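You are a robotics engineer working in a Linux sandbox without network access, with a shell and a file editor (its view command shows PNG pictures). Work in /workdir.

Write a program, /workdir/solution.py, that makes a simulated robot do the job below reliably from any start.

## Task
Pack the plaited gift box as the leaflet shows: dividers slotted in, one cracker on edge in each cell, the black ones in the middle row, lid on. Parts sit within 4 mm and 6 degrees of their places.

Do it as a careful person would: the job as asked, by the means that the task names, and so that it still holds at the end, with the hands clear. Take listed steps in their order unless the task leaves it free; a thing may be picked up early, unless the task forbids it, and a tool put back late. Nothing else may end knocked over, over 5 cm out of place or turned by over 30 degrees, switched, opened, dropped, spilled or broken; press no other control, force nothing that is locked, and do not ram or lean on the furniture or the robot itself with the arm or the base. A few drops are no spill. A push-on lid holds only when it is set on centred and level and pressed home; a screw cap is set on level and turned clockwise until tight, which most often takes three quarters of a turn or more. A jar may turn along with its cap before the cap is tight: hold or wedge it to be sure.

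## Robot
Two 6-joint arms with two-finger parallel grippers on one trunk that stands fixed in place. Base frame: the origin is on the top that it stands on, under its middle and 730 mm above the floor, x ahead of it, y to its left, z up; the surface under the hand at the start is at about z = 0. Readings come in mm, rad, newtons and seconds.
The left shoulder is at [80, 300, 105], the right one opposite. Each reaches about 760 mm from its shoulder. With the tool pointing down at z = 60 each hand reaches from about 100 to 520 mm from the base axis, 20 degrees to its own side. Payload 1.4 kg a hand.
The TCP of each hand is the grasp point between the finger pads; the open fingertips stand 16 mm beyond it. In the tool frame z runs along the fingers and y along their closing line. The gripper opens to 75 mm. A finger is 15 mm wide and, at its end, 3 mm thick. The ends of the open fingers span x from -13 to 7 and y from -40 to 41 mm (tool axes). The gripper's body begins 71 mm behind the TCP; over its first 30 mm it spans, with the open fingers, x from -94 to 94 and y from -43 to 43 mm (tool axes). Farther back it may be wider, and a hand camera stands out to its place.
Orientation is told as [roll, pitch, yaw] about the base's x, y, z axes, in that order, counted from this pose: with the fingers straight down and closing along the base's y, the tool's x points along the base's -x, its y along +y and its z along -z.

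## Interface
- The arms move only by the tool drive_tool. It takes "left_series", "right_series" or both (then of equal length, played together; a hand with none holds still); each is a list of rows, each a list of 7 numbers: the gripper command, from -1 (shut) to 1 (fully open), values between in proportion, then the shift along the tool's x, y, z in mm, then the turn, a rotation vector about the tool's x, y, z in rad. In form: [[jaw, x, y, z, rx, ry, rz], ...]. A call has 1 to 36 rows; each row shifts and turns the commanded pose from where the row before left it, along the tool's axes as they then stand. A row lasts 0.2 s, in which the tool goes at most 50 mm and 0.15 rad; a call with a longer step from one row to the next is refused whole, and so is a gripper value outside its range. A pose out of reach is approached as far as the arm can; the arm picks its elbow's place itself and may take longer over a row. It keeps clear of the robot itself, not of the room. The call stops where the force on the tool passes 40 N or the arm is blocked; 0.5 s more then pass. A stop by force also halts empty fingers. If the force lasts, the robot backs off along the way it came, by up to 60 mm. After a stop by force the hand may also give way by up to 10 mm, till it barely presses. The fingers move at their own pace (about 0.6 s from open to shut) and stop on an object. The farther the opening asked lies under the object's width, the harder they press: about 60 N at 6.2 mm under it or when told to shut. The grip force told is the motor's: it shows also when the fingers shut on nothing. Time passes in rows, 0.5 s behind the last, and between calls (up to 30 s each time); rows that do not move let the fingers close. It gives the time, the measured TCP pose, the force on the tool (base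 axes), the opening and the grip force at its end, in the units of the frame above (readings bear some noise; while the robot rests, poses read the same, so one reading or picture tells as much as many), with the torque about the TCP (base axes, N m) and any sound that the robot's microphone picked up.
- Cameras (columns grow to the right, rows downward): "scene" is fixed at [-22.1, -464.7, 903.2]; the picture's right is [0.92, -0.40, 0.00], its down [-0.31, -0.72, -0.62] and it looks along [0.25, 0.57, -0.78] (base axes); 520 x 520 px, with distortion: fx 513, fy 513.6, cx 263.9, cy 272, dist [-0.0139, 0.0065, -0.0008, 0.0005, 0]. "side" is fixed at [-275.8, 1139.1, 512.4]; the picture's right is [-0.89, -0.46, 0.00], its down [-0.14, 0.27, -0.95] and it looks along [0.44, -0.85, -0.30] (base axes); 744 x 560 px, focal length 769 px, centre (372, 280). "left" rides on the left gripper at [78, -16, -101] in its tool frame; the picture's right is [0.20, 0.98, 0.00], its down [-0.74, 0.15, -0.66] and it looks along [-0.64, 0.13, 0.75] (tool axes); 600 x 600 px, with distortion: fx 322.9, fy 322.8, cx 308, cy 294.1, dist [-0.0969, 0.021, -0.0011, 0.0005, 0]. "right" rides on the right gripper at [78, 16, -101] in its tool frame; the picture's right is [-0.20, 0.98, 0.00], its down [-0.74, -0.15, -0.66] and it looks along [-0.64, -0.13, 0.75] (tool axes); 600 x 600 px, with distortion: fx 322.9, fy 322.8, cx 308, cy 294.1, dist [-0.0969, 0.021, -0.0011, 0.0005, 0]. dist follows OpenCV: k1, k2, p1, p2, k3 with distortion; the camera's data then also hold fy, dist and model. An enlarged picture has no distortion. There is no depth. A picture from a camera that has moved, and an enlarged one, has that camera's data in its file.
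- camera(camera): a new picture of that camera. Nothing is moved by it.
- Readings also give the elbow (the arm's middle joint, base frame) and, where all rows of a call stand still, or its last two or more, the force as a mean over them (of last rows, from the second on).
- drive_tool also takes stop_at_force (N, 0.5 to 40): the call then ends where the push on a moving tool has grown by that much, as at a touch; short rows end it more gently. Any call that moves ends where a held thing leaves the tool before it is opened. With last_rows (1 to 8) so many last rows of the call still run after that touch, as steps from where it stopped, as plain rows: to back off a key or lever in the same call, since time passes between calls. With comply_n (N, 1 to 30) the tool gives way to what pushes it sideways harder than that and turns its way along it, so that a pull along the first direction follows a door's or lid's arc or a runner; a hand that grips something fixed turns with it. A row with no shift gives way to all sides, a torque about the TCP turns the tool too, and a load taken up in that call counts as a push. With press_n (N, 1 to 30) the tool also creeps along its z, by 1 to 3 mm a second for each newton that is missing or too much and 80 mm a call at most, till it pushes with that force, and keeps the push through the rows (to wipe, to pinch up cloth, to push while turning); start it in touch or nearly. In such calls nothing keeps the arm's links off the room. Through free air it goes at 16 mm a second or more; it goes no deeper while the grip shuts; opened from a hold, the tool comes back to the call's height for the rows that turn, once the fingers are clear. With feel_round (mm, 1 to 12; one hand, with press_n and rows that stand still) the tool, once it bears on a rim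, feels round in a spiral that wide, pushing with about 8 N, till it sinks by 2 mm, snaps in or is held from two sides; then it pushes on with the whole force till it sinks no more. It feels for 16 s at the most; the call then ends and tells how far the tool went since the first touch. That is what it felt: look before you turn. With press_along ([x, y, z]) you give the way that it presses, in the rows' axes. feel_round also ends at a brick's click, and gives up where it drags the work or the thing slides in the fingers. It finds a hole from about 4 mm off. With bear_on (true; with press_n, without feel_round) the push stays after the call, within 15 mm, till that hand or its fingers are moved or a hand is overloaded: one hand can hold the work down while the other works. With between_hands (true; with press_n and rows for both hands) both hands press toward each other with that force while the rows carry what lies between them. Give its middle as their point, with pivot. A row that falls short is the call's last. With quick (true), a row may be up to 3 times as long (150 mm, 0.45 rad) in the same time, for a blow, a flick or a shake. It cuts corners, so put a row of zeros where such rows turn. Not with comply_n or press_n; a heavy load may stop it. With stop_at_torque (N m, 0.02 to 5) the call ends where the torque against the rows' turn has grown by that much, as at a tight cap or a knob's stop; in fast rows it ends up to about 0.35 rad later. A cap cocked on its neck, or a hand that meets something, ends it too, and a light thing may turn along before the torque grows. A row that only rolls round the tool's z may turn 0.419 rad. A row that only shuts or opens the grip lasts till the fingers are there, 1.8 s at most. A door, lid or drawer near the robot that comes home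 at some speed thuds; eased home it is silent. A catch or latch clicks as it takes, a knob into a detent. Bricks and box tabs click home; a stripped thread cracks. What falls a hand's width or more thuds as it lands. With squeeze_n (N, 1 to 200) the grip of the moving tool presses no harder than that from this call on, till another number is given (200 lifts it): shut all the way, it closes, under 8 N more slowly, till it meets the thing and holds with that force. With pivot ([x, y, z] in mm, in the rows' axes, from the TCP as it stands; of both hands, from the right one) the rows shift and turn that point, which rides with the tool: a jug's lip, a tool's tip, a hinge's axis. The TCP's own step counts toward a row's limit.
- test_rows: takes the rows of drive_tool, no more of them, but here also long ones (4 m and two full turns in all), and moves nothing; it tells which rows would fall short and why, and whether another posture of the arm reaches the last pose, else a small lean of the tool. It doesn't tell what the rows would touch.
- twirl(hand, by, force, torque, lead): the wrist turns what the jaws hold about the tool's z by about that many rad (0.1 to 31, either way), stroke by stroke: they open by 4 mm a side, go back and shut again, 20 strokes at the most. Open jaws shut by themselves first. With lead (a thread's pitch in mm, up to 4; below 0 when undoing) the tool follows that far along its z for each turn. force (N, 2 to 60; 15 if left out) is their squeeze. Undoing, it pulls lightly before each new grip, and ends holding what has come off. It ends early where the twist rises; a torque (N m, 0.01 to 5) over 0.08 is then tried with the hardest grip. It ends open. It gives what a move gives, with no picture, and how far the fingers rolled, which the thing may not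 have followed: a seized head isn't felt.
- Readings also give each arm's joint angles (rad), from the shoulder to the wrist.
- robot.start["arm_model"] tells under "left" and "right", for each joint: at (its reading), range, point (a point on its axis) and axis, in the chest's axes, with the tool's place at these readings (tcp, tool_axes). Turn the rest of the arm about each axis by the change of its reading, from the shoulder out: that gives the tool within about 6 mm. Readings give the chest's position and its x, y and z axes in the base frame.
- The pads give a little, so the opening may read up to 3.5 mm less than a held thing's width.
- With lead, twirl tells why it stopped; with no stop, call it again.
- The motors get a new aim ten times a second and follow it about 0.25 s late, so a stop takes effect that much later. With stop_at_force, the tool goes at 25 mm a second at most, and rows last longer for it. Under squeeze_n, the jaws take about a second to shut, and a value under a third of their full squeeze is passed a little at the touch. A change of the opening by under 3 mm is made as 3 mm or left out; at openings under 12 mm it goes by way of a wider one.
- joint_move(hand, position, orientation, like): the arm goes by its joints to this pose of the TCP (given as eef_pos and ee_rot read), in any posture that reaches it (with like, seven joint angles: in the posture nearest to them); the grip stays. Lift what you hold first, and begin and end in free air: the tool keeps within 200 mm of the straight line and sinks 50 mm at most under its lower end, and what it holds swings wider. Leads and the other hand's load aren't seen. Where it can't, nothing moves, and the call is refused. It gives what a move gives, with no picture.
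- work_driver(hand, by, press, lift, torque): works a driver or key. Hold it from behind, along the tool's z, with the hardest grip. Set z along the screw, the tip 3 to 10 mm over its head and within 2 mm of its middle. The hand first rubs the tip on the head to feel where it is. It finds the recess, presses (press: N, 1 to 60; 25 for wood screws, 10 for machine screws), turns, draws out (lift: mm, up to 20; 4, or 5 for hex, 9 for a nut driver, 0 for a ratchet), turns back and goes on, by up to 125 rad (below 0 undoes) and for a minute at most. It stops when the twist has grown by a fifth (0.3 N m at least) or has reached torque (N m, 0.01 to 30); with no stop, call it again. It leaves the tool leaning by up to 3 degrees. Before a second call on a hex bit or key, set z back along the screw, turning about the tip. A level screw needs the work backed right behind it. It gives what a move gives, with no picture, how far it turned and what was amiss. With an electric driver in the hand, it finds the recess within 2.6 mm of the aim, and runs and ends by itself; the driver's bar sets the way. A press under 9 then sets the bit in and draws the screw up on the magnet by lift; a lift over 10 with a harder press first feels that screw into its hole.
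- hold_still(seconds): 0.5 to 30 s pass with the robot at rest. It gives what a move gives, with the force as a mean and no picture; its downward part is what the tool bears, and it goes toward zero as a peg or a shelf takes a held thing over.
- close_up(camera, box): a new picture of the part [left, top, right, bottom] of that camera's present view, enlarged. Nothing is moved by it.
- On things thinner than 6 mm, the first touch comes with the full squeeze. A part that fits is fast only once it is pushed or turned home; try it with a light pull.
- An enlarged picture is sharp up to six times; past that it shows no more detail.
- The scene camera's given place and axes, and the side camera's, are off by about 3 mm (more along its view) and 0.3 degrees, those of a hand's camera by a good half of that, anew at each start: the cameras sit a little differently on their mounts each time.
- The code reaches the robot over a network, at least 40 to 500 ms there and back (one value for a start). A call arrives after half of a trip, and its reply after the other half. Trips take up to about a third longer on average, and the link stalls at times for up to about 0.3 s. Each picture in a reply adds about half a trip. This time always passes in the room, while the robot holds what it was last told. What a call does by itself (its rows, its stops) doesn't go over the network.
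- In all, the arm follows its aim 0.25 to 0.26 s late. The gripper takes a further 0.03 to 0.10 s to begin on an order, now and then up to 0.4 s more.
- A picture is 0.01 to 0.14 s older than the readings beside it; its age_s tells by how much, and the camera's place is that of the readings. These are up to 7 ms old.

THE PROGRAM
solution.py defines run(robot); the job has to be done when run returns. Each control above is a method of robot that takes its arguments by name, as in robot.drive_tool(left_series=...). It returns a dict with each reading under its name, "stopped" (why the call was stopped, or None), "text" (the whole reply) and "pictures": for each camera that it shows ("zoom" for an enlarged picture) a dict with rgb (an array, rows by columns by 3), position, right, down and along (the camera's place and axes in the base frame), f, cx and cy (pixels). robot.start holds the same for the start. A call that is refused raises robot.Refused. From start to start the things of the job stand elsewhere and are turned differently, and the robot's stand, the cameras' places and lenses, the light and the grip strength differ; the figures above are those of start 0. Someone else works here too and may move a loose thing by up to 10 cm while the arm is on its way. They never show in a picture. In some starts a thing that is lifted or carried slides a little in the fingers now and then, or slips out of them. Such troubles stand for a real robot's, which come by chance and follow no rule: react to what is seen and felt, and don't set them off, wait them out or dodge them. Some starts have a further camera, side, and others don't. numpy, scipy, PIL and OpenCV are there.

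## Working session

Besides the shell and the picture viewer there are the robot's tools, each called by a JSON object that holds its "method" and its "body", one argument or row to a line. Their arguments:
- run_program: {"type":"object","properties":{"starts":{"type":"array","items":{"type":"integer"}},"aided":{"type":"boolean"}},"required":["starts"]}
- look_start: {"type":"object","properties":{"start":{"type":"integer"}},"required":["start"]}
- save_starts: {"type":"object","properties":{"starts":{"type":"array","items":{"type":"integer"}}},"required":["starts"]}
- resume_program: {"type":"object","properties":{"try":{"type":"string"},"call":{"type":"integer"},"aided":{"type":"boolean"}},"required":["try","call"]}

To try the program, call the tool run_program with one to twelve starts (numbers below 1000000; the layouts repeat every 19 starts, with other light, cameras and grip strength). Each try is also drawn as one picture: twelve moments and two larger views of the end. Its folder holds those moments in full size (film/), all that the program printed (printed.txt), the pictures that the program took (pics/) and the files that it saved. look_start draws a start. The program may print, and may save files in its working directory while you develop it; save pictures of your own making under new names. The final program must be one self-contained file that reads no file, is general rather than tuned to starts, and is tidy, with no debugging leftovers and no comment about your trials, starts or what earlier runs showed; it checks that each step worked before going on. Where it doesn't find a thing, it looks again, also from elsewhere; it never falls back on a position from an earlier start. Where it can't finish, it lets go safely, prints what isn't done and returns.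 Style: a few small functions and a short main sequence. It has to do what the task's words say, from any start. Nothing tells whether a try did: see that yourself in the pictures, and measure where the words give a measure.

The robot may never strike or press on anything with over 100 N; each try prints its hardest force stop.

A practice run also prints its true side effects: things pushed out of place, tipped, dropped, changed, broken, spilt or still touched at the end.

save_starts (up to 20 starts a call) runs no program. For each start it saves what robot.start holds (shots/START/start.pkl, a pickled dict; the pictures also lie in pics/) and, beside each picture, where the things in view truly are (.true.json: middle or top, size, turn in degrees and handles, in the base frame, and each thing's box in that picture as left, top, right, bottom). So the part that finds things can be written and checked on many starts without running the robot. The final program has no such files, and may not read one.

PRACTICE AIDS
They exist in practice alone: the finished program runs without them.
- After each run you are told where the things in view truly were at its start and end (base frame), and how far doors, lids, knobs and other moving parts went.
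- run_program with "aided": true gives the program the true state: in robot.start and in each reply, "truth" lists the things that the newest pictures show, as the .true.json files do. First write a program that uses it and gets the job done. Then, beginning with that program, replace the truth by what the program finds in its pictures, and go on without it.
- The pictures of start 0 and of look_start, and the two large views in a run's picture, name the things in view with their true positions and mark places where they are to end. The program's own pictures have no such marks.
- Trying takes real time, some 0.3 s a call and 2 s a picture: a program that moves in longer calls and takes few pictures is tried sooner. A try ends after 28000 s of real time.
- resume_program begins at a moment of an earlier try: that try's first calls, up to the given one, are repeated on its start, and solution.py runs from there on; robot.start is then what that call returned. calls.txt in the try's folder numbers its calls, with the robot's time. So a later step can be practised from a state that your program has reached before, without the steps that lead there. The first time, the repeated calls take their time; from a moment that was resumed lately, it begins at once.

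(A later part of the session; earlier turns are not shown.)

```bash
cd /workdir/dev; cat dbg.py; cat an4.py; cat an5.py; cat brief.sh; cat x_drop.py; ls ../runs/060
```

```text
# ---- development hooks
import pickle as _pk, time as _tm
np.set_printoptions(precision=1,suppress=True,linewidth=200)
_N=[0]; _ROBOT=[None]
def note(*a,reply=None):
    if reply is not None: a[0].reply=reply; return
    with open('log.txt','a') as f: print(*a,file=f)
def perr(a,b):
    D=inv(b)@a; return np.r_[D[:3,3],np.degrees(turn_of(D))]
_scan=scan
def scan(view,group,*a,**k):
    fit.quiet=True; r=_scan(view,group,*a,**k); fit.quiet=False
    note('  scan',view.n,group[0].name,[(round(s,2),*g[0].pose[:2,3].round().tolist(),round(np.degrees(yaw_of(g[0].pose)))) for s,g in sorted([(float(s),g) for s,g in r],key=lambda p:-p[0])[:3]]); cv2.imwrite('v%03d.jpg'%view.n,view.draw,[1,85]); return r
_vinit=View.__init__
def _v2(self,p):
    _vinit(self,p); self.rgb=p['rgb']; _N[0]+=1; self.n=_N[0]; self.draw=p['rgb'][:,:,::-1].copy(); self.k=0
View.__init__=_v2
def _names():
    d={id(v):k for k,v in globals().items() if isinstance(v,Shape)}; d.update({id(v):'C'+k for k,v in CRACKER.items()}); return d
_fit=fit
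def fit(view,group,others,pivot,spread,*a,**k):
    M,sc=_fit(view,group,others,pivot,spread,*a,**k)
    if getattr(fit,'quiet',False): return M,sc
    if group[0].name=='fingers' and len(group)==1: note('   fing %03d sc %.2f'%(view.n,sc),M[:3,3]); return M,sc
    D=inv(pivot)@M@pivot; moved=[Thing(t.name,t.shape,M@t.pose) for t in group]
    pts=visible_edges(view,moved,others)[1]
    note('   fit %03d %-14s sc %.2f n %d d'%(view.n,group[0].name[:14],sc,len(pts)),D[:3,3],np.degrees(turn_of(D)))
    if view.k==0:
        e=cv2.morphologyEx(view.clear,cv2.MORPH_GRADIENT,np.ones((2,2),np.uint8))>0; view.draw[e]=(0,0,255)
    for u in pts: cv2.circle(view.draw,(int(u[0]*16),int(u[1]*16)),12,[(255,255,0),(0,255,0),(255,0,255)][view.k%3],-1,cv2.LINE_AA,4)
    view.k+=1; cv2.imwrite('v%03d.jpg'%view.n,view.draw,[1,85]); nm=_names()
    pk=lambda L:[(t.name,nm.get(id(t.shape)),t.pose) for t in L]
    _pk.dump(dict(n=view.n,pose=view.pose,lens=view.lens,clear=np.packbits(view.clear),group=pk(group),others=pk(others),pivot=pivot,spread=spread,a=a,k=k,M=M,sc=sc,png=cv2.imencode('.png',view.rgb)[1] if view.k==1 else None),open('fits.pkl','ab'))
    return M,sc
_drive=Arm.drive
def _d2(self,rows,**o):
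    try: return _drive(self,rows,**o)
    finally: r=self.reply; s=self.side; note('  %s t%.0f n%d'%(s[0],r['clock'],len(rows)),'sum',np.sum(rows,0)[:3],'at',self.pose()[:3,3],'F',r[s+'_wrist_force'],'op',r[s+'_opening'],r[s+'_grasp_force'],(r['stopped'] or '')[:110],[v for k,v in r.items() if 'sound' in k or 'hear' in k] or '')
Arm.drive=_d2
def truth(robot):
    return robot.camera(camera='scene').get('truth')
def scene_shot(robot,name,P,half=130,cam='scene'):
    p=robot.start['pictures'][cam] if cam in robot.start['pictures'] else None
    x=(np.array(P)-p['position'])@np.c_[p['right'],p['down'],p['along']]; u=x[:2]/x[2]*p['f']+[p['cx'],p['cy']]; r=half/x[2]*p['f']
    q=robot.close_up(camera=cam,box=[int(np.clip(v,0,520)) for v in (u[0]-r,u[1]-r,u[0]+r,u[1]+r)]); cv2.imwrite(name+'.png',q['pictures']['zoom']['rgb'][:,:,::-1]); return q
_SEEN=[]; _BOX=[None]
_LAST=[[]]
def _tlog(r):
    _LAST[0]=r.get('truth') or []
    T=[t for t in (r.get('truth') or []) if any(w in t['name'] for w in ('divider','cracker','plaited','cooling','slotted'))]
    for t in T:
        if t['name']=='plaited gift box' and _BOX[0] is None: _BOX[0]=np.array(t['centre'])*(1,1,0)
    out=[]
    for t in T:
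        key=(t['name'],tuple(t['centre']),t['yaw'],t['tilt'])
        if key in _SEEN: continue
        old=[k for k in _SEEN if k[0]==key[0] and norm(np.subtract(k[1],key[1]))<30]
        for k in old: _SEEN.remove(k)
        _SEEN.append(key); c=np.array(t['centre'])-(_BOX[0] if _BOX[0] is not None else 0)
        out.append('%s(%d,%d,%d)y%d t%d'%(t['name'].split()[0 if 'plaited' not in t['name'] else -1],*c,t['yaw'],t['tilt']))
    out=[o for o in out if int(o.split(',')[2].split(')')[0])<46 or o.startswith('lid')]
    if out: note('      T',' '.join(out))
class Spy:
    def __init__(s,robot): s.r=robot; s.start=robot.start; s.Refused=robot.Refused; _tlog(robot.start)
    def __getattr__(s,k):
        f=getattr(s.r,k)
        def g(**a):
            r=f(**a)
            if r.get('pictures'): _tlog(r)
            if k=='drive_tool' and 'out of reach' in r['text']: note('   TEXT',r['text'].split('as the arm can:')[1].split('\n')[0][:110])
            return r
        return g

def compare(part,box):
    """truth minus estimate, in the part's axes, relative to the box"""
    word={'lid':'plaited lid','long':'long c','short':'short b'}.get(part.name,part.name+' fried')
    B=[k for k in _SEEN if k[0]=='plaited gift box']
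    if not B: return ''
    c=mapped(part.pose,(part.shape.corners.max(0)+part.shape.corners.min(0))/2); off=(np.array(B[-1][1])-box.pose[:3,3])*(1,1,0)
    T=[t for t in _LAST[0] if t['name'].startswith(word)]
    if not T: return ''
    t=min(T,key=lambda t:norm(t['centre']-off-c)); d=(t['centre']-off-c)@part.pose[:3,:3]
    return 'true-est %s y%d t%d'%(d,(t['yaw']+45)%90-45,t['tilt']) if norm(d)<40 else ''

def tell(*a):
    t=' '.join(str(x) if not isinstance(x,Slipped) else 'slip@%d,%d,%d'%tuple(x.args[0]) for x in a); print(t,end='; '); return 'TROUBLE '+t
def found(part,finds,clues,F):
    for v,c in clues:
        im=v.rgb[:,:,::-1].copy(); c=cv2.resize(c[...,0],im.shape[1::-1]); im[c>0]=im[c>0]//2+np.uint8((120,60,0))
        cv2.polylines(im,[cv2.convexHull(v.pixels(part.corners()).clip(-9e3,9e3).astype(np.int32))],True,(0,255,0),1); cv2.imwrite('h%03d.jpg'%v.n,im,[1,85])
    _pk.dump(dict(name=part.name,views=[pack_view(v) for v,_ in clues],others=pack_things(F.rest([part])),part=pack_things([part])[0],truth=true_of(part.name),seen=list(_SEEN),box=F.box.pose,finds=[(p,s,h.name,b) for p,s,h,b in finds]),open('finds.pkl','ab'))
    return 'FOUND %s h%s in %s at %s z-row %s %s | '%(part.name,[v.n for v,_ in clues],part.holder.name,part.middle()-F.box.pose[:3,3],(part.pose[2,:3]*100).round(),compare(part,F.box))+' '.join('%s%.2f'%(h.name[:2],s) for _,s,h,_ in finds)

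# forced drops (practice only)
_DROP=[None]
_drive3=Arm.drive
def _d3(self,rows,**o):
    if self.hold is not None and _DROP[0] is not None and np.any(rows):
        k=_DROP[0]
        if k<min(len(rows),34):
            _DROP[0]=None
            R=[[self.jaw if i<k else min(1,(self.opening+8)/37.5-1),*map(float,r)] for i,r in enumerate(rows[:k+2])]
            self.read(self.robot.drive_tool(**{self.side+'_series':R})); self.hold=None; note('FORCED DROP',self.pose()[:3,3]); raise Slipped(self.pose()[:3,3])
        _DROP[0]=max(0,k-len(rows))
    return _drive3(self,rows,**o)
Arm.drive=_d3
def pack_view(v): return dict(pose=v.pose,lens=v.lens,clear=np.packbits(v.clear),png=cv2.imencode('.png',v.rgb)[1],n=v.n)
def pack_things(L): nm=_names(); return [(t.name,nm.get(id(t.shape)),t.pose) for t in L]
def true_of(name):
    word={'lid':'plaited lid','long':'long c','short':'short b'}.get(name,name+' fried')
    return [t for t in _LAST[0] if t['name'].startswith(word)]

def gauged(v,part,F):
    _pk.dump(dict(name=part.name,view=pack_view(v),others=pack_things(F.rest([part])),part=pack_things([part])[0],truth=true_of(part.name),seen=list(_SEEN),box=F.box.pose),open('gauges.pkl','ab'))
    return 'GAUGE0 %d %s'%(v.n,compare(part,F.box))
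import sys,re,glob,pickle,numpy as np
np.set_printoptions(precision=1,suppress=True,linewidth=200,sign=' ',floatmode='fixed')
def vec(s): return np.array(s.split(),float)
R=[]
for f in sorted(sum([glob.glob('/workdir/runs/%s*/log.txt'%a) for a in sys.argv[2:]],[])):
    F=[]; h=open(f.replace('log.txt','finds.pkl'),'rb')
    while True:
        try: d=pickle.load(h); d.pop('views'); F.append(d)
        except EOFError: break
    k=-1; err=None; first=None
    for l in open(f):
        if l.startswith('== '): name,side=l.split()[1:3]; z=vec(re.findall(r'\[(.*?)\]',l)[1])[2]; first=None; err=None
        if l.startswith('GRIP'): grip=vec(re.findall(r'\[(.*?)\]',l)[0])
        if l.startswith('ERR') and 'true-est' in l:
            err=[vec(v) for v in re.findall(r'\[(.*?)\]',l)]; first=first or err
        if l.startswith('FOUND'):
            k+=1; d=F[k]
            if name in('black','yellow','pink') and err and d['truth']:
                B=[s for s in d['seen'] if s[0]=='plaited gift box'][-1]; box=d['box']; est=d['part'][2][:3,3]
                off=(np.array(B[1])-box[:3,3])*(1,1,0); T=min(d['truth'],key=lambda t:np.linalg.norm(t['centre']-off-est))
                tb=(T['centre']-off-box[:3,3])@box[:3,:3]; eb=(est-box[:3,3])@box[:3,:3]; g=np.array([40.25*np.sign(tb[0]),{'black':0,'yellow':35,'pink':-35}[name],43])
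                R.append(dict(run=f.split('/')[-2][9:],name=name,side=side,re=z>41,grip=grip,first=first[1],err=err[0][:3],te=err[1],true=tb-g,est=eb-g,g=g)); err=None
if sys.argv[1]!='-':
    for r in R:
        if eval(sys.argv[1]): print(r['run'],r['name'][0],r['side'][0],'R' if r['re'] else ' ','x%+d'%np.sign(r['g'][0]),'hold',r['first'],'err',r['err'],'te',r['te'],'true',r['true'][:2],'est',r['est'])
for re_ in (0,1):
    Q=[r for r in R if r['re']==re_]
    if not Q: continue
    A=lambda k:np.array([r[k] for r in Q]); rms=lambda a:(a**2).mean(0)**.5
    print('re' if re_ else 'first',len(Q),'hold',rms(A('first')),'err',rms(A('err')),'te',rms(A('te')),'before',rms(A('err')+A('te')),'true',rms(A('true')),'est-true',rms(A('est')-A('true')),'>3.7:',(np.linalg.norm(A('true')[:,:2],axis=1)>3.7).sum())
pickle.dump(R,open('/tmp/R.pkl','wb'))
from bench import *
import re,glob
np.set_printoptions(precision=1,suppress=True,linewidth=200,sign=' ',floatmode='fixed')
vec=lambda s:np.array(s.split(),float)
def recs(f):
    h=open(f,'rb')
    while True:
        try: yield pickle.load(h)
        except EOFError: return
R=[]
for f in sorted(sum([glob.glob('/workdir/runs/%s*/log.txt'%a) for a in sys.argv[1:]],[])):
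    run=f.split('/')[-2]; V={}
    for d in recs(f.replace('log.txt','fits.pkl')): d.pop('png'); d.pop('clear'); V.setdefault(d['n'],[]).append(d)
    F=[{k:v for k,v in d.items() if k!='views'} for d in recs(f.replace('log.txt','finds.pkl'))]; k=-1; cur=None
    for l in open(f):
        m=re.match(r'   fit (\d+) ',l)
        if m: n=int(m[1])
        if l.startswith('== '):
            name,side=l.split()[1:3]; cur=dict(run=run,name=name,side=side,te=[],p0=vec(re.findall(r'\[(.*?)\]',l)[1])) if name in CRACKER else None
        if cur is not None:
            if l.startswith('GRIP'): cur['pickn']=n; cur['grip']=vec(re.findall(r'\[(.*?)\]',l)[0])
            if l.startswith('ERR') and 'true-est' in l: e,t=[vec(v) for v in re.findall(r'\[(.*?)\]',l)]; cur['te'].append(t); cur['err']=e; cur['n']=n
        if l.startswith('FOUND'):
            k+=1; d=F[k]
            if cur and cur['te'] and d['truth']:
                B=[s for s in d['seen'] if s[0]=='plaited gift box'][-1]; box=d['box']; est=d['part'][2][:3,3]
                off=(np.array(B[1])-box[:3,3])*(1,1,0); T=min(d['truth'],key=lambda t:norm(t['centre']-off-est))
                tb=(T['centre']-off-box[:3,3])@box[:3,:3]; g=np.array([40.25*np.sign(tb[0]),{'black':0,'yellow':35,'pink':-35}[name],43])
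                v=V[cur['n']][0]; cam=v['M'] is not None and inv(v['M'])@v['pose']; P=min((p for nm,s,p in v['others'] if nm==name),key=lambda p:norm(p[:3,3]-est))
                c=inv(P)@v['pose']; s=np.sign(c[0,3]); sb=s*np.sign(P[:3,0]@box[:3,0])
                pv=V[cur['pickn']][0]; PP=min((p for nm,sh,p in pv['group']+pv['others'] if nm==name),key=lambda p:norm(p[:3,3]-cur['p0']))
                R.append(dict(cur,re=cur['p0'][2]>41,s=s,cam=c[:3,3]*(s,s,1),te=np.mean(cur['te'][:-2],0)*(s,s,1),last=np.mean(cur['te'][-2:],0)*(s,s,1),err=cur['err'][:3]*(s,s,1),true=(tb-g)*(sb,sb,1),est=((est-box[:3,3])@box[:3,:3]-g)*(sb,sb,1),g=g*(sb,sb,1),spin=np.degrees(np.arcsin(PP[2,0])),gr=cur['grip']))
                cur=None
pickle.dump(R,open('/tmp/R.pkl','wb'))
def show(t,Q):
    if Q: A=lambda k:np.array([r[k] for r in Q]); j=A('true')-A('err')-A('last'); print('%-9s%3d'%(t,len(Q)),'te',A('te').mean(0),A('te').std(0),'jump',j.mean(0),j.std(0),'true',A('true').mean(0)[:2],A('true').std(0)[:2],'est-true',(A('est')-A('true')).mean(0)[:2],(A('est')-A('true')).std(0)[:2])
Q=[r for r in R if not r['re']]; show('first',Q); show('re',[r for r in R if r['re']])
for s in('left','right'): show(s,[r for r in Q if r['side']==s])
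for s in CRACKER: show(s,[r for r in Q if r['name']==s])
show('spin',[r for r in Q if abs(r['spin'])>10]); show('nospin',[r for r in Q if abs(r['spin'])<10])
show('camfar',[r for r in Q if r['cam'][0]>60]); show('camnear',[r for r in Q if r['cam'][0]<=60]); show('cell+',[r for r in Q if r['g'][0]>0]); show('cell-',[r for r in Q if r['g'][0]<0])
for run in sorted({r['run'] for r in Q}): print(run[9:],*[(s[0],np.array([r['te'][0] for r in Q if r['run']==run and r['side']==s])) for s in('left','right')])
#!/bin/bash
grep "TROUBLE\|FOUND\|^==\|GRIP\|SHARP\|AFTER\|AGAIN\|^      T \|FORCED\|stopped\|block" /workdir/runs/$1/log.txt | grep -v "fit \|scan\|^\[" | sed 's/ | .*//; s/mount.*//; s/  */ /g' | cut -c1-150 | awk '/TROUBLE/{f=1} f' | head -${2:-30}
# every listed step: the part is dropped once
_place=Packer.place
def _p2(self,arm,part,goal):
    if not getattr(part,'dropped',False) and len(self.packed) in WHICH:
        part.dropped=True; rng=np.random.default_rng(int(abs(self.robot.start['left_eef_pos'][0])*10+len(self.packed)))
        mode=MODES[rng.integers(len(MODES))]
        if mode=='table':
            arm.travel(vacancy(arm,part,self.box,self.rest([part]))); arm.line(arm.pose()@frame(turn=(rng.choice([-1,1])*ROLL,0,0))); P=arm.pose()[:3,3]
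            arm.let_go(arm.opening+10); raise Slipped(P)
        if mode=='way': _DROP[0]=int(rng.integers(2,14))
    return _place(self,arm,part,goal)
Packer.place=_p2
_pack=Packer.pack
def _k2(self,name,place):
    try: _pack(self,name,place); print(name,'ok.')
    except Hopeless as e:
        print(name,'FAILED',e); scene_shot(self.robot,'fail%d'%len(self.packed),self.box.pose[:3,3],300); self.finish(); self.packed.append(min((t for t in self.things if t.name==name and t not in self.packed),key=lambda t:not getattr(t,'dropped',False)))
Packer.pack=_k2ls: cannot access '../runs/060': No such file or directory
```

```bash
cd /workdir/dev; ls -d ../runs/060*; ls ../runs/060*156* | grep -v '^[vh][0-9]'; python3 dev/an4.py 2>/dev/null; python3 an4.py "True" 060 | head -100; cat bench.py
```

```text
../runs/060_start152
../runs/060_start153
../runs/060_start154
../runs/060_start156
../runs/060_start158
../runs/060_start160
../runs/060_start162
../runs/060_start165
../runs/060_start167
../runs/060_start170
calls.txt
end.png
film
film.png
finds.pkl
fits.pkl
log.txt
pics
printed.txt
solution.py
152 b r   x-1 hold [ 2.4 -0.3  1.3] err [-0.9 -0.2 -0.6] te [ 2.2 -0.5  0.6] true [ 1.2 -0.7] est [ 0.5  0.4 -1.2]
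152 b r   x+1 hold [ 3.0 -0.2  1.6] err [-0.5 -0.7  1.0] te [ 2.2 -0.7  1.0] true [ 1.7 -0.4] est [ 0.6  0.9 -0.2]
152 y l   x-1 hold [ 1.2 -0.7  0.5] err [ 0.8  0.1  1.3] te [ 1.7 -0.8  0.7] true [ 2.6  0.3] est [ 3.0  1.0  0.3]
152 y l R x-1 hold [ 0.7 -0.3  1.0] err [-0.1  0.6 -0.1] te [ 0.6 -0.2  1.1] true [ 0.6  1.4] est [-0.4  2.3  0.2]
152 y l   x+1 hold [ 0.5 -1.8  1.5] err [ 0.8  0.2  0.4] te [ 1.3 -1.6  1.6] true [ 1.1 -0.4] est [ 2.6  3.8 -0.7]
152 y l R x+1 hold [-1.1  1.7  0.1] err [-0.4  0.1  0.8] te [ 0.3  1.2  0.2] true [ 2.1 -1.4] est [ 2.1  2.1 -0.1]
152 p l   x-1 hold [ 1.5  1.5  2.2] err [ 0.1  0.3 -0.7] te [ 1.8  0.0  1.7] true [ 1.9 -0.7] est [ 1.6 -0.6  0.0]
152 p l   x+1 hold [-0.3  1.7  3.0] err [-0.1  0.6  0.4] te [ 1.6  1.0  2.6] true [ 1.5  1.6] est [-1.4  2.9  0.2]
153 b l   x-1 hold [ 1.2 -0.4  1.3] err [-1.0 -1.0 -0.7] te [ 1.2 -0.9  0.7] true [ 0.2 -2.0] est [-0.6 -0.6  0.1]
153 b r   x+1 hold [-0.6 -0.4  1.0] err [ 0.6  0.5 -0.4] te [-0.8 -0.5  1.4] true [-0.3 -0.0] est [-0.1  1.4 -0.1]
153 y l   x-1 hold [ 1.6 -0.5  0.8] err [ 0.5  0.6 -0.8] te [ 0.8 -0.5  0.8] true [ 2.3  0.0] est [ 2.8  2.9 -0.5]
153 y l R x-1 hold [ 0.8 -0.8  0.1] err [-0.2  0.3  2.5] te [ 1.4 -1.2  0.5] true [ 1.3 -2.0] est [ 1.7  1.3 -0.8]
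153 y r   x+1 hold [-0.6  0.0  1.9] err [ 0.6  0.6 -0.3] te [ 0.1 -0.6  2.3] true [ 0.8 -0.0] est [ 2.0  1.4 -0.4]
153 p l   x-1 hold [ 1.3 -0.3  2.0] err [ 0.2  0.7  1.5] te [ 1.0 -0.7  1.5] true [ 2.2  0.0] est [ 1.8  1.0 -0.4]
153 p l   x+1 hold [ 0.8  0.8  2.1] err [ 0.7 -0.1  0.4] te [ 1.1  0.0  1.6] true [ 1.7 -0.0] est [ 1.3  2.1 -0.1]
154 b l   x-1 hold [ 0.5 -1.3  2.2] err [-0.7  0.6 -0.6] te [ 0.9 -0.8  2.6] true [ 1.2  0.7] est [ 0.6  0.8  0.5]
154 b r   x+1 hold [ 1.0 -0.7  1.0] err [-0.4  0.1  0.6] te [ 0.7 -0.3  0.2] true [ 0.7  0.3] est [-0.8 -1.8 -2.7]
154 y r   x-1 hold [ 1.9  0.6  3.9] err [ 0.7 -0.6 -0.7] te [ 2.3 -0.7  1.7] true [ 3.0  0.8] est [ 1.3  1.4 -0.2]
154 y r   x+1 hold [-0.7 -0.4  2.0] err [-0.2 -0.1  0.1] te [-0.4 -0.2  1.9] true [ 0.5  0.3] est [ 4.2  0.3  0.0]
154 y r R x+1 hold [-1.9  0.2  1.0] err [ 0.8  0.7  0.9] te [-1.3 -1.5  1.1] true [-0.5 -1.7] est [ 3.0 -1.6 -0.1]
154 y r R x+1 hold [-0.7 -0.2 -0.2] err [-0.3 -1.1  0.5] te [-1.1 -0.7  0.5] true [ 1.5 -1.7] est [ 1.4 -1.5 -0.4]
154 p l   x-1 hold [ 0.4  0.2  1.0] err [-1.1  0.6 -0.6] te [ 1.6  0.1  0.9] true [-0.5 -0.3] est [ 0.4  1.4 -1.0]
154 p r   x+1 hold [ 1.4 -2.1  0.1] err [ 0.2 -0.1  0.8] te [ 0.8 -0.2  0.2] true [-1.0 -0.7] est [ 0.3 -0.6 -0.3]
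156 b r   x-1 hold [-3.6  1.1  0.2] err [-0.2  0.2  4.3] te [-0.6 -0.2  0.7] true [-1.7  0.0] est [-2.8  0.8  0.2]
156 b l R x-1 hold [-1.4 -1.0  0.3] err [ 0.1  0.8  1.4] te [-1.9 -0.8 -0.4] true [-1.8 -1.0] est [-3.1 -0.5  0.2]
156 b l R x-1 hold [-0.0 -0.9  0.3] err [-0.1  1.0  2.5] te [-0.6 -0.9  0.5] true [-0.8 -1.0] est [-1.3  0.1 -0.4]
156 b r   x+1 hold [-0.1  0.5  0.8] err [-0.9  0.7  1.9] te [ 0.2  0.4  1.1] true [ 0.7 -2.0] est [-0.6 -0.1 -0.2]
156 y l   x-1 hold [-2.2 -0.0 -0.2] err [ 0.1  0.0  0.7] te [-1.9 -0.0 -0.7] true [-1.7  0.0] est [-4.0  0.4  0.3]
156 y l R x-1 hold [-0.5  0.3  0.2] err [ 0.0 -0.3  0.7] te [-0.8  0.3 -0.7] true [-0.7  0.0] est [-3.1  0.2  0.1]
156 y l R x-1 hold [ 1.2  0.1 -0.3] err [-0.3 -0.7  0.3] te [ 0.5 -0.2 -0.3] true [ 0.3 -1.0] est [-1.9 -0.3  0.4]
156 y r   x+1 hold [ 0.7  0.2 -0.9] err [ 0.3  0.9  0.7] te [ 0.9  0.1 -0.3] true [-2.2 -1.0] est [-3.2 -1.4 -1.1]
156 y r R x+1 hold [-0.3 -2.0  1.9] err [-0.2 -0.6 -0.7] te [-0.0 -2.4  2.7] true [-0.2 -5.0] est [-1.7 -3.9 -0.5]
156 y r R x+1 hold [ 0.7 -1.9  4.5] err [-0.6  0.5  1.1] te [ 0.4 -1.5  4.9] true [ 3.8 -0.0] est [ 2.1  0.9 -0.2]
156 p r   x-1 hold [-4.1  2.1  0.4] err [ 0.1  0.1  1.2] te [-2.9  0.9  1.9] true [-1.8  1.0] est [-1.4  1.5  0.8]
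156 p r   x+1 hold [-2.8 -1.1 -0.2] err [-0.1  0.6  1.4] te [-3.2  0.4 -0.4] true [-3.3  1.0] est [-2.4  2.4  0.4]
156 p l R x+1 hold [-2.9 -0.2 -2.0] err [-0.1 -0.7  0.5] te [-4.1 -1.4  0.5] true [-4.3 -4.0] est [-2.7 -2.1  0.4]
156 p l R x+1 hold [-2.8  0.6 -2.6] err [ 0.8 -0.2  0.4] te [-4.1 -0.8  0.7] true [-2.3 -2.0] est [-1.1 -0.4  0.1]
158 b r   x-1 hold [-1.9 -0.6  1.3] err [ 0.2  0.3  0.3] te [-1.5 -0.2  1.7] true [ 1.3 -1.1] est [ 2.1 -1.8 -2.0]
158 b r   x-1 hold [ 0.5 -1.2  2.6] err [-0.1 -0.3  0.7] te [-0.2 -1.6  2.3] true [-0.8  2.8] est [-0.5  1.9 -2.4]
158 b r   x+1 hold [ 1.1  0.4  4.1] err [ 0.5 -0.6 -0.8] te [ 1.3 -0.2  3.8] true [ 0.8 -0.8] est [-0.2  0.7 -1.4]
158 y r   x-1 hold [-1.8 -0.1  1.4] err [-0.2  1.5 -0.8] te [-2.0 -0.3  1.8] true [ 2.1 -1.1] est [ 2.3 -1.5 -0.2]
158 y r   x+1 hold [ 1.2  0.7  1.2] err [ 0.3  0.1  1.7] te [ 1.3  0.0  1.3] true [ 1.6  0.2] est [ 2.1  1.1 -0.1]
158 p r   x-1 hold [-0.8 -1.9  2.6] err [-0.2  0.8 -0.7] te [-1.2  0.3  1.7] true [ 1.4 -1.1] est [ 0.1 -3.0 -0.5]
158 p r   x+1 hold [ 2.9  1.1  3.6] err [ 0.1  0.6  0.2] te [ 1.8  0.6  3.8] true [ 0.9  0.2] est [-0.6 -0.1  0.3]
160 b l   x-1 hold [ 0.2  0.2  2.2] err [-0.8 -0.9 -2.0] te [ 0.1  0.2  1.6] true [-0.8 -0.7] est [-2.0 -0.5 -0.3]
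160 b r   x+1 hold [ 1.7 -0.9  1.2] err [-0.3 -0.3  0.3] te [ 1.1  0.1  0.7] true [ 1.8  0.7] est [ 0.6  1.0 -0.5]
160 y l   x-1 hold [ 0.4 -0.2  2.3] err [ 0.5  0.1  0.3] te [ 1.0  0.1  1.7] true [ 1.5  1.3] est [-0.5  3.5 -0.2]
160 y l R x-1 hold [ 1.7 -0.9  0.9] err [-0.4  0.0 -0.4] te [ 1.8 -0.7  1.4] true [ 1.5 -0.7] est [-0.4  1.1 -0.3]
160 y r   x+1 hold [ 2.2 -1.3  0.5] err [ 0.0  0.3  1.7] te [ 2.0 -0.6  1.3] true [ 3.0 -0.3] est [ 1.8  3.1 -0.0]
160 y r R x+1 hold [ 2.8 -2.8 -0.3] err [ 1.1 -0.3 -0.2] te [ 2.9 -2.0  1.2] true [ 4.0 -2.3] est [ 3.0 -1.7  0.2]
160 y r R x+1 hold [ 2.1 -0.6  0.3] err [-0.0  0.4  0.4] te [ 2.0 -0.7  0.6] true [ 2.0 -0.3] est [ 1.5  2.1 -0.2]
160 p l   x-1 hold [-0.3  0.3  0.5] err [ 0.2  0.5  0.1] te [-0.2 -0.2  0.9] true [ 1.0  1.3] est [-0.0  1.3  0.0]
160 p r   x+1 hold [ 0.6  1.4  0.4] err [-0.1 -0.7 -0.4] te [ 0.7  0.4  1.4] true [ 1.5 -0.3] est [ 0.6  0.0 -0.1]
162 b r   x-1 hold [-0.4 -1.6  1.6] err [ 0.2 -0.8 -0.2] te [-0.9 -1.1  1.2] true [-0.8 -1.9] est [-1.4  0.1  0.2]
162 b r   x+1 hold [-1.0 -0.8  1.1] err [ 0.9  0.1 -0.3] te [-1.1 -0.2  0.3] true [-0.3 -0.1] est [-1.5  2.0  0.0]
162 y r   x-1 hold [ 0.5 -1.7  0.3] err [-0.3  0.3  1.6] te [-1.4 -1.3  0.4] true [-1.7  0.1] est [-0.8  1.5  0.3]
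162 y r   x+1 hold [-1.0 -0.6  1.6] err [-0.8 -0.8 -0.3] te [-1.4 -0.3  2.2] true [-2.2 -2.1] est [-0.4 -0.1  0.2]
162 p l   x-1 hold [ 0.3 -0.3  1.0] err [-0.2 -0.4  0.0] te [ 0.4 -0.6  1.0] true [ 0.2  0.1] est [ 0.6  1.3  0.2]
162 p l   x+1 hold [-0.1  0.4  1.1] err [-0.0  0.7  1.9] te [-0.3  0.2  1.1] true [-0.3  0.9] est [-0.1  2.8 -0.4]
165 b l   x-1 hold [ 0.8 -0.8  1.6] err [ 0.1 -0.4 -1.3] te [ 1.1 -0.7  1.3] true [ 1.3 -1.1] est [ 0.6 -0.6 -0.2]
165 b r   x+1 hold [ 0.5 -0.0  0.7] err [-0.3 -0.3 -0.3] te [ 1.0 -0.6  0.3] true [-0.2 -0.9] est [-0.4  1.0 -0.5]
165 y r   x-1 hold [ 1.4 -0.5  0.2] err [ 0.6  1.3 -0.0] te [ 1.6 -0.4  0.6] true [ 2.2  0.9] est [ 0.4  1.7  0.6]
165 y r   x+1 hold [ 0.7  1.0  0.3] err [-0.1 -0.1 -0.0] te [-0.3  0.2  0.0] true [ 0.7  1.1] est [-0.6  0.7  0.1]
165 p l   x-1 hold [ 1.1  0.1  2.0] err [ 0.4 -0.1 -0.7] te [ 0.9 -0.0  0.7] true [ 2.3 -1.1] est [ 2.0  0.2 -0.2]
165 p r   x+1 hold [ 0.2  2.4  0.3] err [-0.1 -0.9 -0.4] te [-0.1 -0.0  1.4] true [-4.2 -1.9] est [-3.6 -0.9 -0.4]
165 p r R x+1 hold [ 0.8  2.7 -0.2] err [ 0.1 -0.0  0.6] te [-0.3  0.1  0.4] true [-0.2  0.1] est [-0.9 -0.1 -0.0]
167 b r   x-1 hold [-2.0  0.2  3.4] err [ 0.2 -0.2 -0.6] te [-2.0  0.2  3.6] true [-1.7  0.1] est [-2.3  0.2 -0.3]
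167 b r   x+1 hold [-1.1 -0.4  2.8] err [-0.6  0.5 -0.5] te [-1.7  0.5  2.0] true [-3.3 -0.1] est [-3.7  2.9 -0.3]
167 b r R x+1 hold [ 0.6 -1.3  1.1] err [-0.2 -0.4  0.3] te [ 0.9 -0.7  0.7] true [ 0.7 -3.1] est [-0.2 -0.6  0.0]
167 y r   x-1 hold [ 0.4 -0.3  0.5] err [ 0.9  0.3  0.2] te [ 0.4 -0.2  0.7] true [ 0.3  0.1] est [ 1.3  0.1  0.1]
167 y r   x+1 hold [-0.2  0.3  0.3] err [-0.5  0.3  0.8] te [-0.7 -0.4  0.3] true [-1.2 -0.1] est [ 1.0  2.2  0.0]
167 p r   x-1 hold [-0.1  2.5  2.1] err [ 0.6 -0.1 -0.8] te [ 0.6  0.2  1.5] true [ 1.2  0.1] est [ 0.0  2.6  0.8]
167 p r   x+1 hold [ 0.4  1.4  2.0] err [ 0.0 -0.4 -0.9] te [ 1.7  0.4  1.9] true [ 0.7 -1.1] est [-0.2  0.2  0.9]
170 b r   x-1 hold [ 1.5 -1.0  2.1] err [-0.7 -1.1 -0.6] te [ 0.9  0.2  1.6] true [ 0.2 -0.9] est [-2.7 -1.0 -1.6]
170 b r R x-1 hold [-1.7  1.1  1.4] err [ 0.4 -0.3  0.1] te [-3.2  1.4  1.9] true [ 0.3  2.1] est [-1.6  3.1 -0.8]
170 b r R x-1 hold [ 0.2 -0.7  1.8] err [ 1.1 -0.0 -0.5] te [-0.8  0.1  1.5] true [ 0.3  0.1] est [-1.0  1.2 -0.1]
170 b r   x+1 hold [-0.3 -0.2  1.8] err [ 0.3 -0.1  1.0] te [-0.6 -0.0  1.0] true [-0.3 -0.1] est [-0.3  1.8 -1.2]
170 y l   x-1 hold [-0.6 -0.4  0.2] err [-0.3 -0.6  0.2] te [-0.4 -0.3 -0.2] true [-1.6 -0.9] est [ 0.7 -0.1 -0.1]
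170 y r   x+1 hold [ 0.0  0.5  3.8] err [-0.6 -0.3 -0.1] te [ 0.5  0.2  3.5] true [-1.1 -0.1] est [-1.2  0.2  0.1]
170 p l   x-1 hold [-2.0 -0.6  0.4] err [ 0.5  0.5  0.4] te [-1.3  0.6  0.6] true [-0.9  1.1] est [-0.1  1.9 -0.0]
170 p r   x+1 hold [-0.7 -0.5  1.5] err [-0.3  0.4  1.0] te [-2.0  0.5 -1.0] true [-2.4  1.9] est [-1.7  2.7 -0.3]
170 p r R x+1 hold [ 0.9 -1.0  2.1] err [ 0.1 -0.4  1.5] te [ 0.6  0.3  0.5] true [ 0.6 -1.1] est [ 0.3 -0.2 -0.1]
first 61 hold [ 1.4  1.0  1.8] err [ 0.5  0.6  1.0] te [ 1.3  0.6  1.6] before [ 1.5  0.8  1.9] true [ 1.7  1.0  0.6] est-true [ 1.3  1.5  1.0] >3.7: 1
re 21 hold [ 1.5  1.3  1.5] err [ 0.5  0.5  1.0] te [ 1.8  1.1  1.5] before [ 1.8  1.2  2.0] true [ 1.9  2.0  0.4] est-true [ 1.5  1.6  0.6] >3.7: 4
import pickle,sys,time,os
def lib(*files):
    g={'note':lambda *a,**k:None}
    exec(''.join(open('/workdir/dev/'+f).read() for f in files),g); return g
G=lib('p1_geom.py','p2_models.py','p3_vision.py','p4_arm.py','p5_plan.py'); globals().update({k:v for k,v in G.items() if not k.startswith('__')})
np.set_printoptions(precision=2,suppress=True,linewidth=180)
def shape(n): return CRACKER[n[1:]] if n[0]=='C' and n[1:] in CRACKER else G[n]
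def load(run):
    out=[]; f=open(f'/workdir/runs/{run}/fits.pkl','rb'); png={}
    while True:
        try: d=pickle.load(f)
        except EOFError: break
        if d['png'] is not None: png[d['n']]=d['png']
        d['png']=png[d['n']]; d['run']=run; out.append(d)
    return out
def mkview(d):
    rgb=cv2.imdecode(d['png'],1); P=d['pose']; K=d['lens']
    v=View(dict(rgb=rgb,position=P[:3,3],right=P[:3,0],down=P[:3,1],along=P[:3,2],f=K[0,0],fy=K[1,1],cx=K[0,2]+.5,cy=K[1,2]+.5)); v.rgb=rgb
    v.clear=np.unpackbits(d['clear'])[:v.clear.size].reshape(v.clear.shape); return v
def things(L,M=np.eye(4)): return [Thing(n,shape(s),M@p) for n,s,p in L]
def draw(v,group,others=(),im=None,col=(255,255,0)):
    im=v.rgb[:,:,::-1].copy() if im is None else im
    for u in visible_edges(v,group,others)[1]: cv2.circle(im,(int(u[0]*16),int(u[1]*16)),12,col,-1,cv2.LINE_AA,4)
    return im
def save(*ims,cols=None,name='a'):
    H=max(i.shape[0] for i in ims); W=max(i.shape[1] for i in ims); cols=cols or len(ims)
    ims=[np.pad(i,((0,H-i.shape[0]),(0,W-i.shape[1]),(0,0))) for i in ims]
    while len(ims)%cols: ims.append(ims[0]*0)
    cv2.imwrite(f'/workdir/pics/{name}.png',np.vstack([np.hstack(ims[i:i+cols]) for i in range(0,len(ims),cols)]))
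def perr(a,b):
    D=inv(b)@a; return np.r_[D[:3,3],np.degrees(turn_of(D))]
```

```bash
cd /workdir/dev; ls; grep -n "^== \|GRIP\|^ERR\|FOUND\|fit " ../runs/060_start156/log.txt | awk '/== pink/{f=1} f' | head -60 | cut -c1-170
```

```text
an1.py
an2.py
an3.py
an4.py
an5.py
b1.py
b2.py
b3.py
b4.py
bench.py
brief.sh
build.sh
c4.pkl
c5.pkl
dbg.py
drops.py
ex1.py
ex2.py
ex3.py
ex4.py
ex5.py
ex6.py
exp1.py
f1.py
f2.py
f3.py
f4.py
f5.py
f6.py
f7.py
feas.py
fing.pkl
fit0.py
fit1.py
gt.pkl
kin.py
layouts.py
models0.py
mont.py
mv0.py
names.py
o0
o1
old1
p1_geom.py
p2_models.py
p3_vision.py
p4_arm.py
p5_plan.py
p6_job.py
patch1.py
ref006.pkl
rep.py
res.py
sv.py
t1.py
t10.py
t11.py
t12.py
t13.py
t14.py
t15.py
t16.py
t17.py
t18.py
t19.py
t2.py
t20.py
t3.py
t4.py
t5.py
t6.py
t7.py
t8.py
t9.py
t_fing.py
t_gauge.py
t_hold.py
t_loc.py
t_one.py
t_put.py
vt.py
x_collect.py
x_collect2.py
x_drop.py
x_loc.py
x_pinch.py
1946:== pink right True [-0.5  0.  -0.9] 43 [252.5 199.6  38.5] [0. 0. 1.]
1951:   fit 372 stand          sc 0.36 n 530 d [ 2.4 -0.8 10. ] [-1.4  2.2 -0.4]
1955:   fit 373 stand          sc 0.31 n 524 d [1.  1.1 0.8] [-0.4  0.3  0. ]
1959:   fit 374 stand          sc 0.32 n 537 d [ 0.4  0.2 -0.2] [-0.1  0.1  0.1]
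1963:   fit 375 stand          sc 0.33 n 541 d [-0.1  0.2  0.5] [0.1 0.1 0. ]
1967:   fit 376 stand          sc 0.33 n 528 d [-1.   0.9  0.2] [ 0.1 -0.1  0.2]
1971:   fit 377 stand          sc 0.32 n 526 d [ 0.4 -0.2 -0.2] [-0.1  0.1 -0.1]
1975:   fit 378 stand          sc 0.32 n 517 d [ 0.6 -0.  -0. ] [ 0.1 -0.   0. ]
1976:GRIP [ 3.4  0.5  1.8 -0.1  0.5  0.1] mount [-2.8  2.2  1.8] 146
2008:   fit 379 box            sc 0.39 n 846 d [5.3 3.7 0.5] [-1.2  1.3  0.2]
2011:   fit 380 box            sc 0.35 n 803 d [-0.6 -0.4 -0.6] [ 0.  -0.1 -0.3]
2013:ERR 72 [ 0.4 -1.1  5.5  0.3  0.6  0.2] true-est [-4.1  2.1  0.4] y0 t89
2015:   fit 381 box            sc 0.33 n 823 d [-0.7 -0.  -0.2] [ 0.  -0.1 -0.1]
2017:ERR 65 [-1.   1.3 -0.5 -0.2 -0.   0.1] true-est [-3.7  1.7 -0.5] y0 t89
2019:   fit 382 box            sc 0.31 n 812 d [-0.8  0.9 -0.1] [ 0.1  0.1 -0. ]
2021:ERR 59 [ 0.5  0.7 -3.4 -0.3 -0.5  0.2] true-est [-4.3  2.3 -0.5] y0 t89
2023:   fit 383 box            sc 0.34 n 802 d [-2.4  1.2  1.1] [-0.5 -0.8  0.1]
2025:ERR 54 [ 0.9  1.6 -1.4 -1.   0.4 -0.2] true-est [-4.6  0.4 -0.6] y0 t89
2027:   fit 384 box            sc 0.33 n 782 d [-0.9  0.3 -0.2] [-0.1 -0.2 -0. ]
2029:ERR 50 [-0.2  0.5  1.  -0.4  0.4 -0. ] true-est [-4.6  0.5 -0. ] y0 t89
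2031:   fit 385 box            sc 0.33 n 772 d [-0.5 -0.  -0.1] [ 0.  -0.2  0. ]
2033:ERR 46 [0.2 0.4 2.  0.1 0.2 0. ] true-est [-4.  -0.4 -1. ] y0 t90
2035:   fit 386 box            sc 0.33 n 771 d [-0.1 -0.1 -0.1] [-0.1 -0.  -0.1]
2037:ERR 42 [ 0.2 -0.4 -0.7 -0.   0.1  0.1] true-est [-4.   0.4 -0.4] y0 t90
2039:   fit 387 box            sc 0.34 n 750 d [ 0.7 -0.3  2.3] [-0.4  0.2 -0.1]
2041:ERR 38 [-2.1 -0.5  0.2  0.4  0.8  0.3] true-est [-2.7  0.5  0.8] y0 t90
2043:   fit 388 box            sc 0.34 n 737 d [-0.2 -0.3  0.8] [-0.2  0.  -0.1]
2045:ERR 34 [-1.6  0.2  1.   0.3  0.4  0. ] true-est [-3.2  0.8  1. ] y0 t90
2047:   fit 389 box            sc 0.32 n 764 d [-1.1 -0.1 -1.2] [ 0.5  0.  -1. ]
2049:ERR 27 [ 2.  -1.9  0.2 -0.1 -0.7  0.9] true-est [-3.7  1.   0.9] y0 t90
2051:   fit 390 box            sc 0.30 n 702 d [-0.3 -0.4 -0.2] [ 0.1 -0.1 -0.2]
2053:ERR 20 [-0.4 -0.6  0.  -0.2 -0.5  0.6] true-est [-3.3  0.7  1. ] y-1 t90
2055:   fit 391 box            sc 0.30 n 637 d [-0.5 -0.3 -0.1] [ 0.2 -0.2  0.2]
2057:ERR 14 [ 0.8  1.2 -4.6 -0.3 -0.6 -0.5] true-est [-2.6  0.8  1.6] y-2 t90
2060:   fit 392 box            sc 0.30 n 631 d [ 0.1 -0.6 -1. ] [0.7 0.  0.3]
2062:ERR 9 [ 1.5  0.9 -1.  -0.  -0.8 -0.5] true-est [-3.3  0.1  1. ] y-1 t90
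2065:   fit 393 box            sc 0.30 n 617 d [ 0.6 -0.3 -0.6] [0.3 0.1 0.1]
2067:ERR 4 [-0.1  0.2  0.4  0.2 -0.1 -0.1] true-est [-2.6  0.9  1.6] y-1 t90
2069:   fit 394 box            sc 0.31 n 597 d [-0.1 -0.2 -0.2] [0.  0.  0.1]
2071:ERR 0 [ 0.1  0.1  1.2  0.2 -0.1 -0.2] true-est [-2.9  0.9  1.9] y-1 t90
2079:   fit 395 stand          sc 0.32 n 2179 d [-0.5 10.1 -2.8] [-2.2 -1.5 -0.2]
2082:   fit 396 black          sc 0.29 n 1741 d [ 1.6 -3.4  1.2] [ 0.7  0.2 -0.3]
2087:   fit 397 stand          sc 0.30 n 1852 d [  2.8  -7.2 -11. ] [2.6 1.1 1.9]
2090:   fit 398 black          sc 0.30 n 1231 d [-2.4  0.4  1.4] [ 0.2  0.2 -0.5]
2095:   fit 399 stand          sc 0.31 n 3029 d [2.7 1.  1.8] [-0.  -0.6 -0. ]
2098:   fit 400 black          sc 0.37 n 1452 d [-4.2  0.7 -3.8] [ 0.3 -1.3 -0.4]
2099:FOUND pink h[396, 398, 400] in box at [-33.5  41.6  43.8] z-row [ -0.   6. 100.] true-est [-0.4 -0.5  0.3] y-1 t90 | pi0.61 pi-0.06 pi0.14 bo0.54
2100:== pink right True [-0.2  0.  -1. ] 43 [ 246.5 -223.1   38.5] [0. 0. 1.]
2105:   fit 401 stand          sc 0.41 n 560 d [ 2.6 -3.4  2. ] [-1.1  1.2 -0. ]
2109:   fit 402 stand          sc 0.37 n 543 d [-0.6  1.4 -0.6] [-0.3 -0.2 -0. ]
2113:   fit 403 stand          sc 0.38 n 543 d [-1.   0.8 -0.1] [-0.2 -0.2 -0.1]
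2117:   fit 404 stand          sc 0.36 n 543 d [-0.1  0.8  0. ] [-0.1 -0.1  0.1]
2121:   fit 405 stand          sc 0.38 n 547 d [-0.2  0.2  0.5] [-0.1 -0.1  0.1]
2125:   fit 406 stand          sc 0.39 n 557 d [ 0.  -0.1  0.1] [-0.   0.1 -0.2]
2129:   fit 407 stand          sc 0.37 n 552 d [-0.1  0.2 -0.7] [ 0.  -0.1  0.1]
2130:GRIP [ 0.   0.5 -0.4 -0.  -0.1  0. ] mount [-2.8  2.2  2.5] 172
2163:   fit 408 box            sc 0.33 n 1278 d [-2.4 -0.1  1.7] [ 0.1  0.2 -0.7]
2166:   fit 409 box            sc 0.33 n 1207 d [ 0.4  0.5 -0.4] [-0.   0.2 -0. ]
2168:ERR 72 [-0.4  2.1  0.2  0.1  0.1 -0.1] true-est [-2.8 -1.1 -0.2] y-1 t91
2170:   fit 410 box            sc 0.31 n 1193 d [-0.1 -0.6 -0. ] [0.2 0.  0. ]
```

```bash
cd /workdir; R=runs/060_start156; python3 dev/mont.py runs 3 500 060_start156/v378.jpg 060_start156/v380.jpg 060_start156/v394.jpg 060_start156/v407.jpg 060_start156/h396.jpg 060_start156/h400.jpg; cat dev/mont.py
```

```text
import sys,cv2,numpy as np
d=sys.argv[1]; cols=int(sys.argv[2]); sz=int(sys.argv[3]); names=sys.argv[4:]
ims=[]
for n in names:
    im=cv2.imread(f'{d}/{n}' + ('' if n.endswith(('.png','.jpg')) else '.png'))
    if im is None: im=np.zeros((sz,sz,3),np.uint8)
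    s=sz/max(im.shape[:2]); im=cv2.resize(im,None,fx=s,fy=s,interpolation=cv2.INTER_AREA); o=np.zeros((sz,sz,3),np.uint8); o[:im.shape[0],:im.shape[1]]=im[:sz,:sz]
    cv2.putText(o,n.split('/')[-1],(4,16),0,.5,(0,255,0),1); ims.append(o)
while len(ims)%cols: ims.append(np.zeros_like(ims[0]))
cv2.imwrite('/workdir/pics/a.png',np.vstack([np.hstack(ims[i:i+cols]) for i in range(0,len(ims),cols)]))
```

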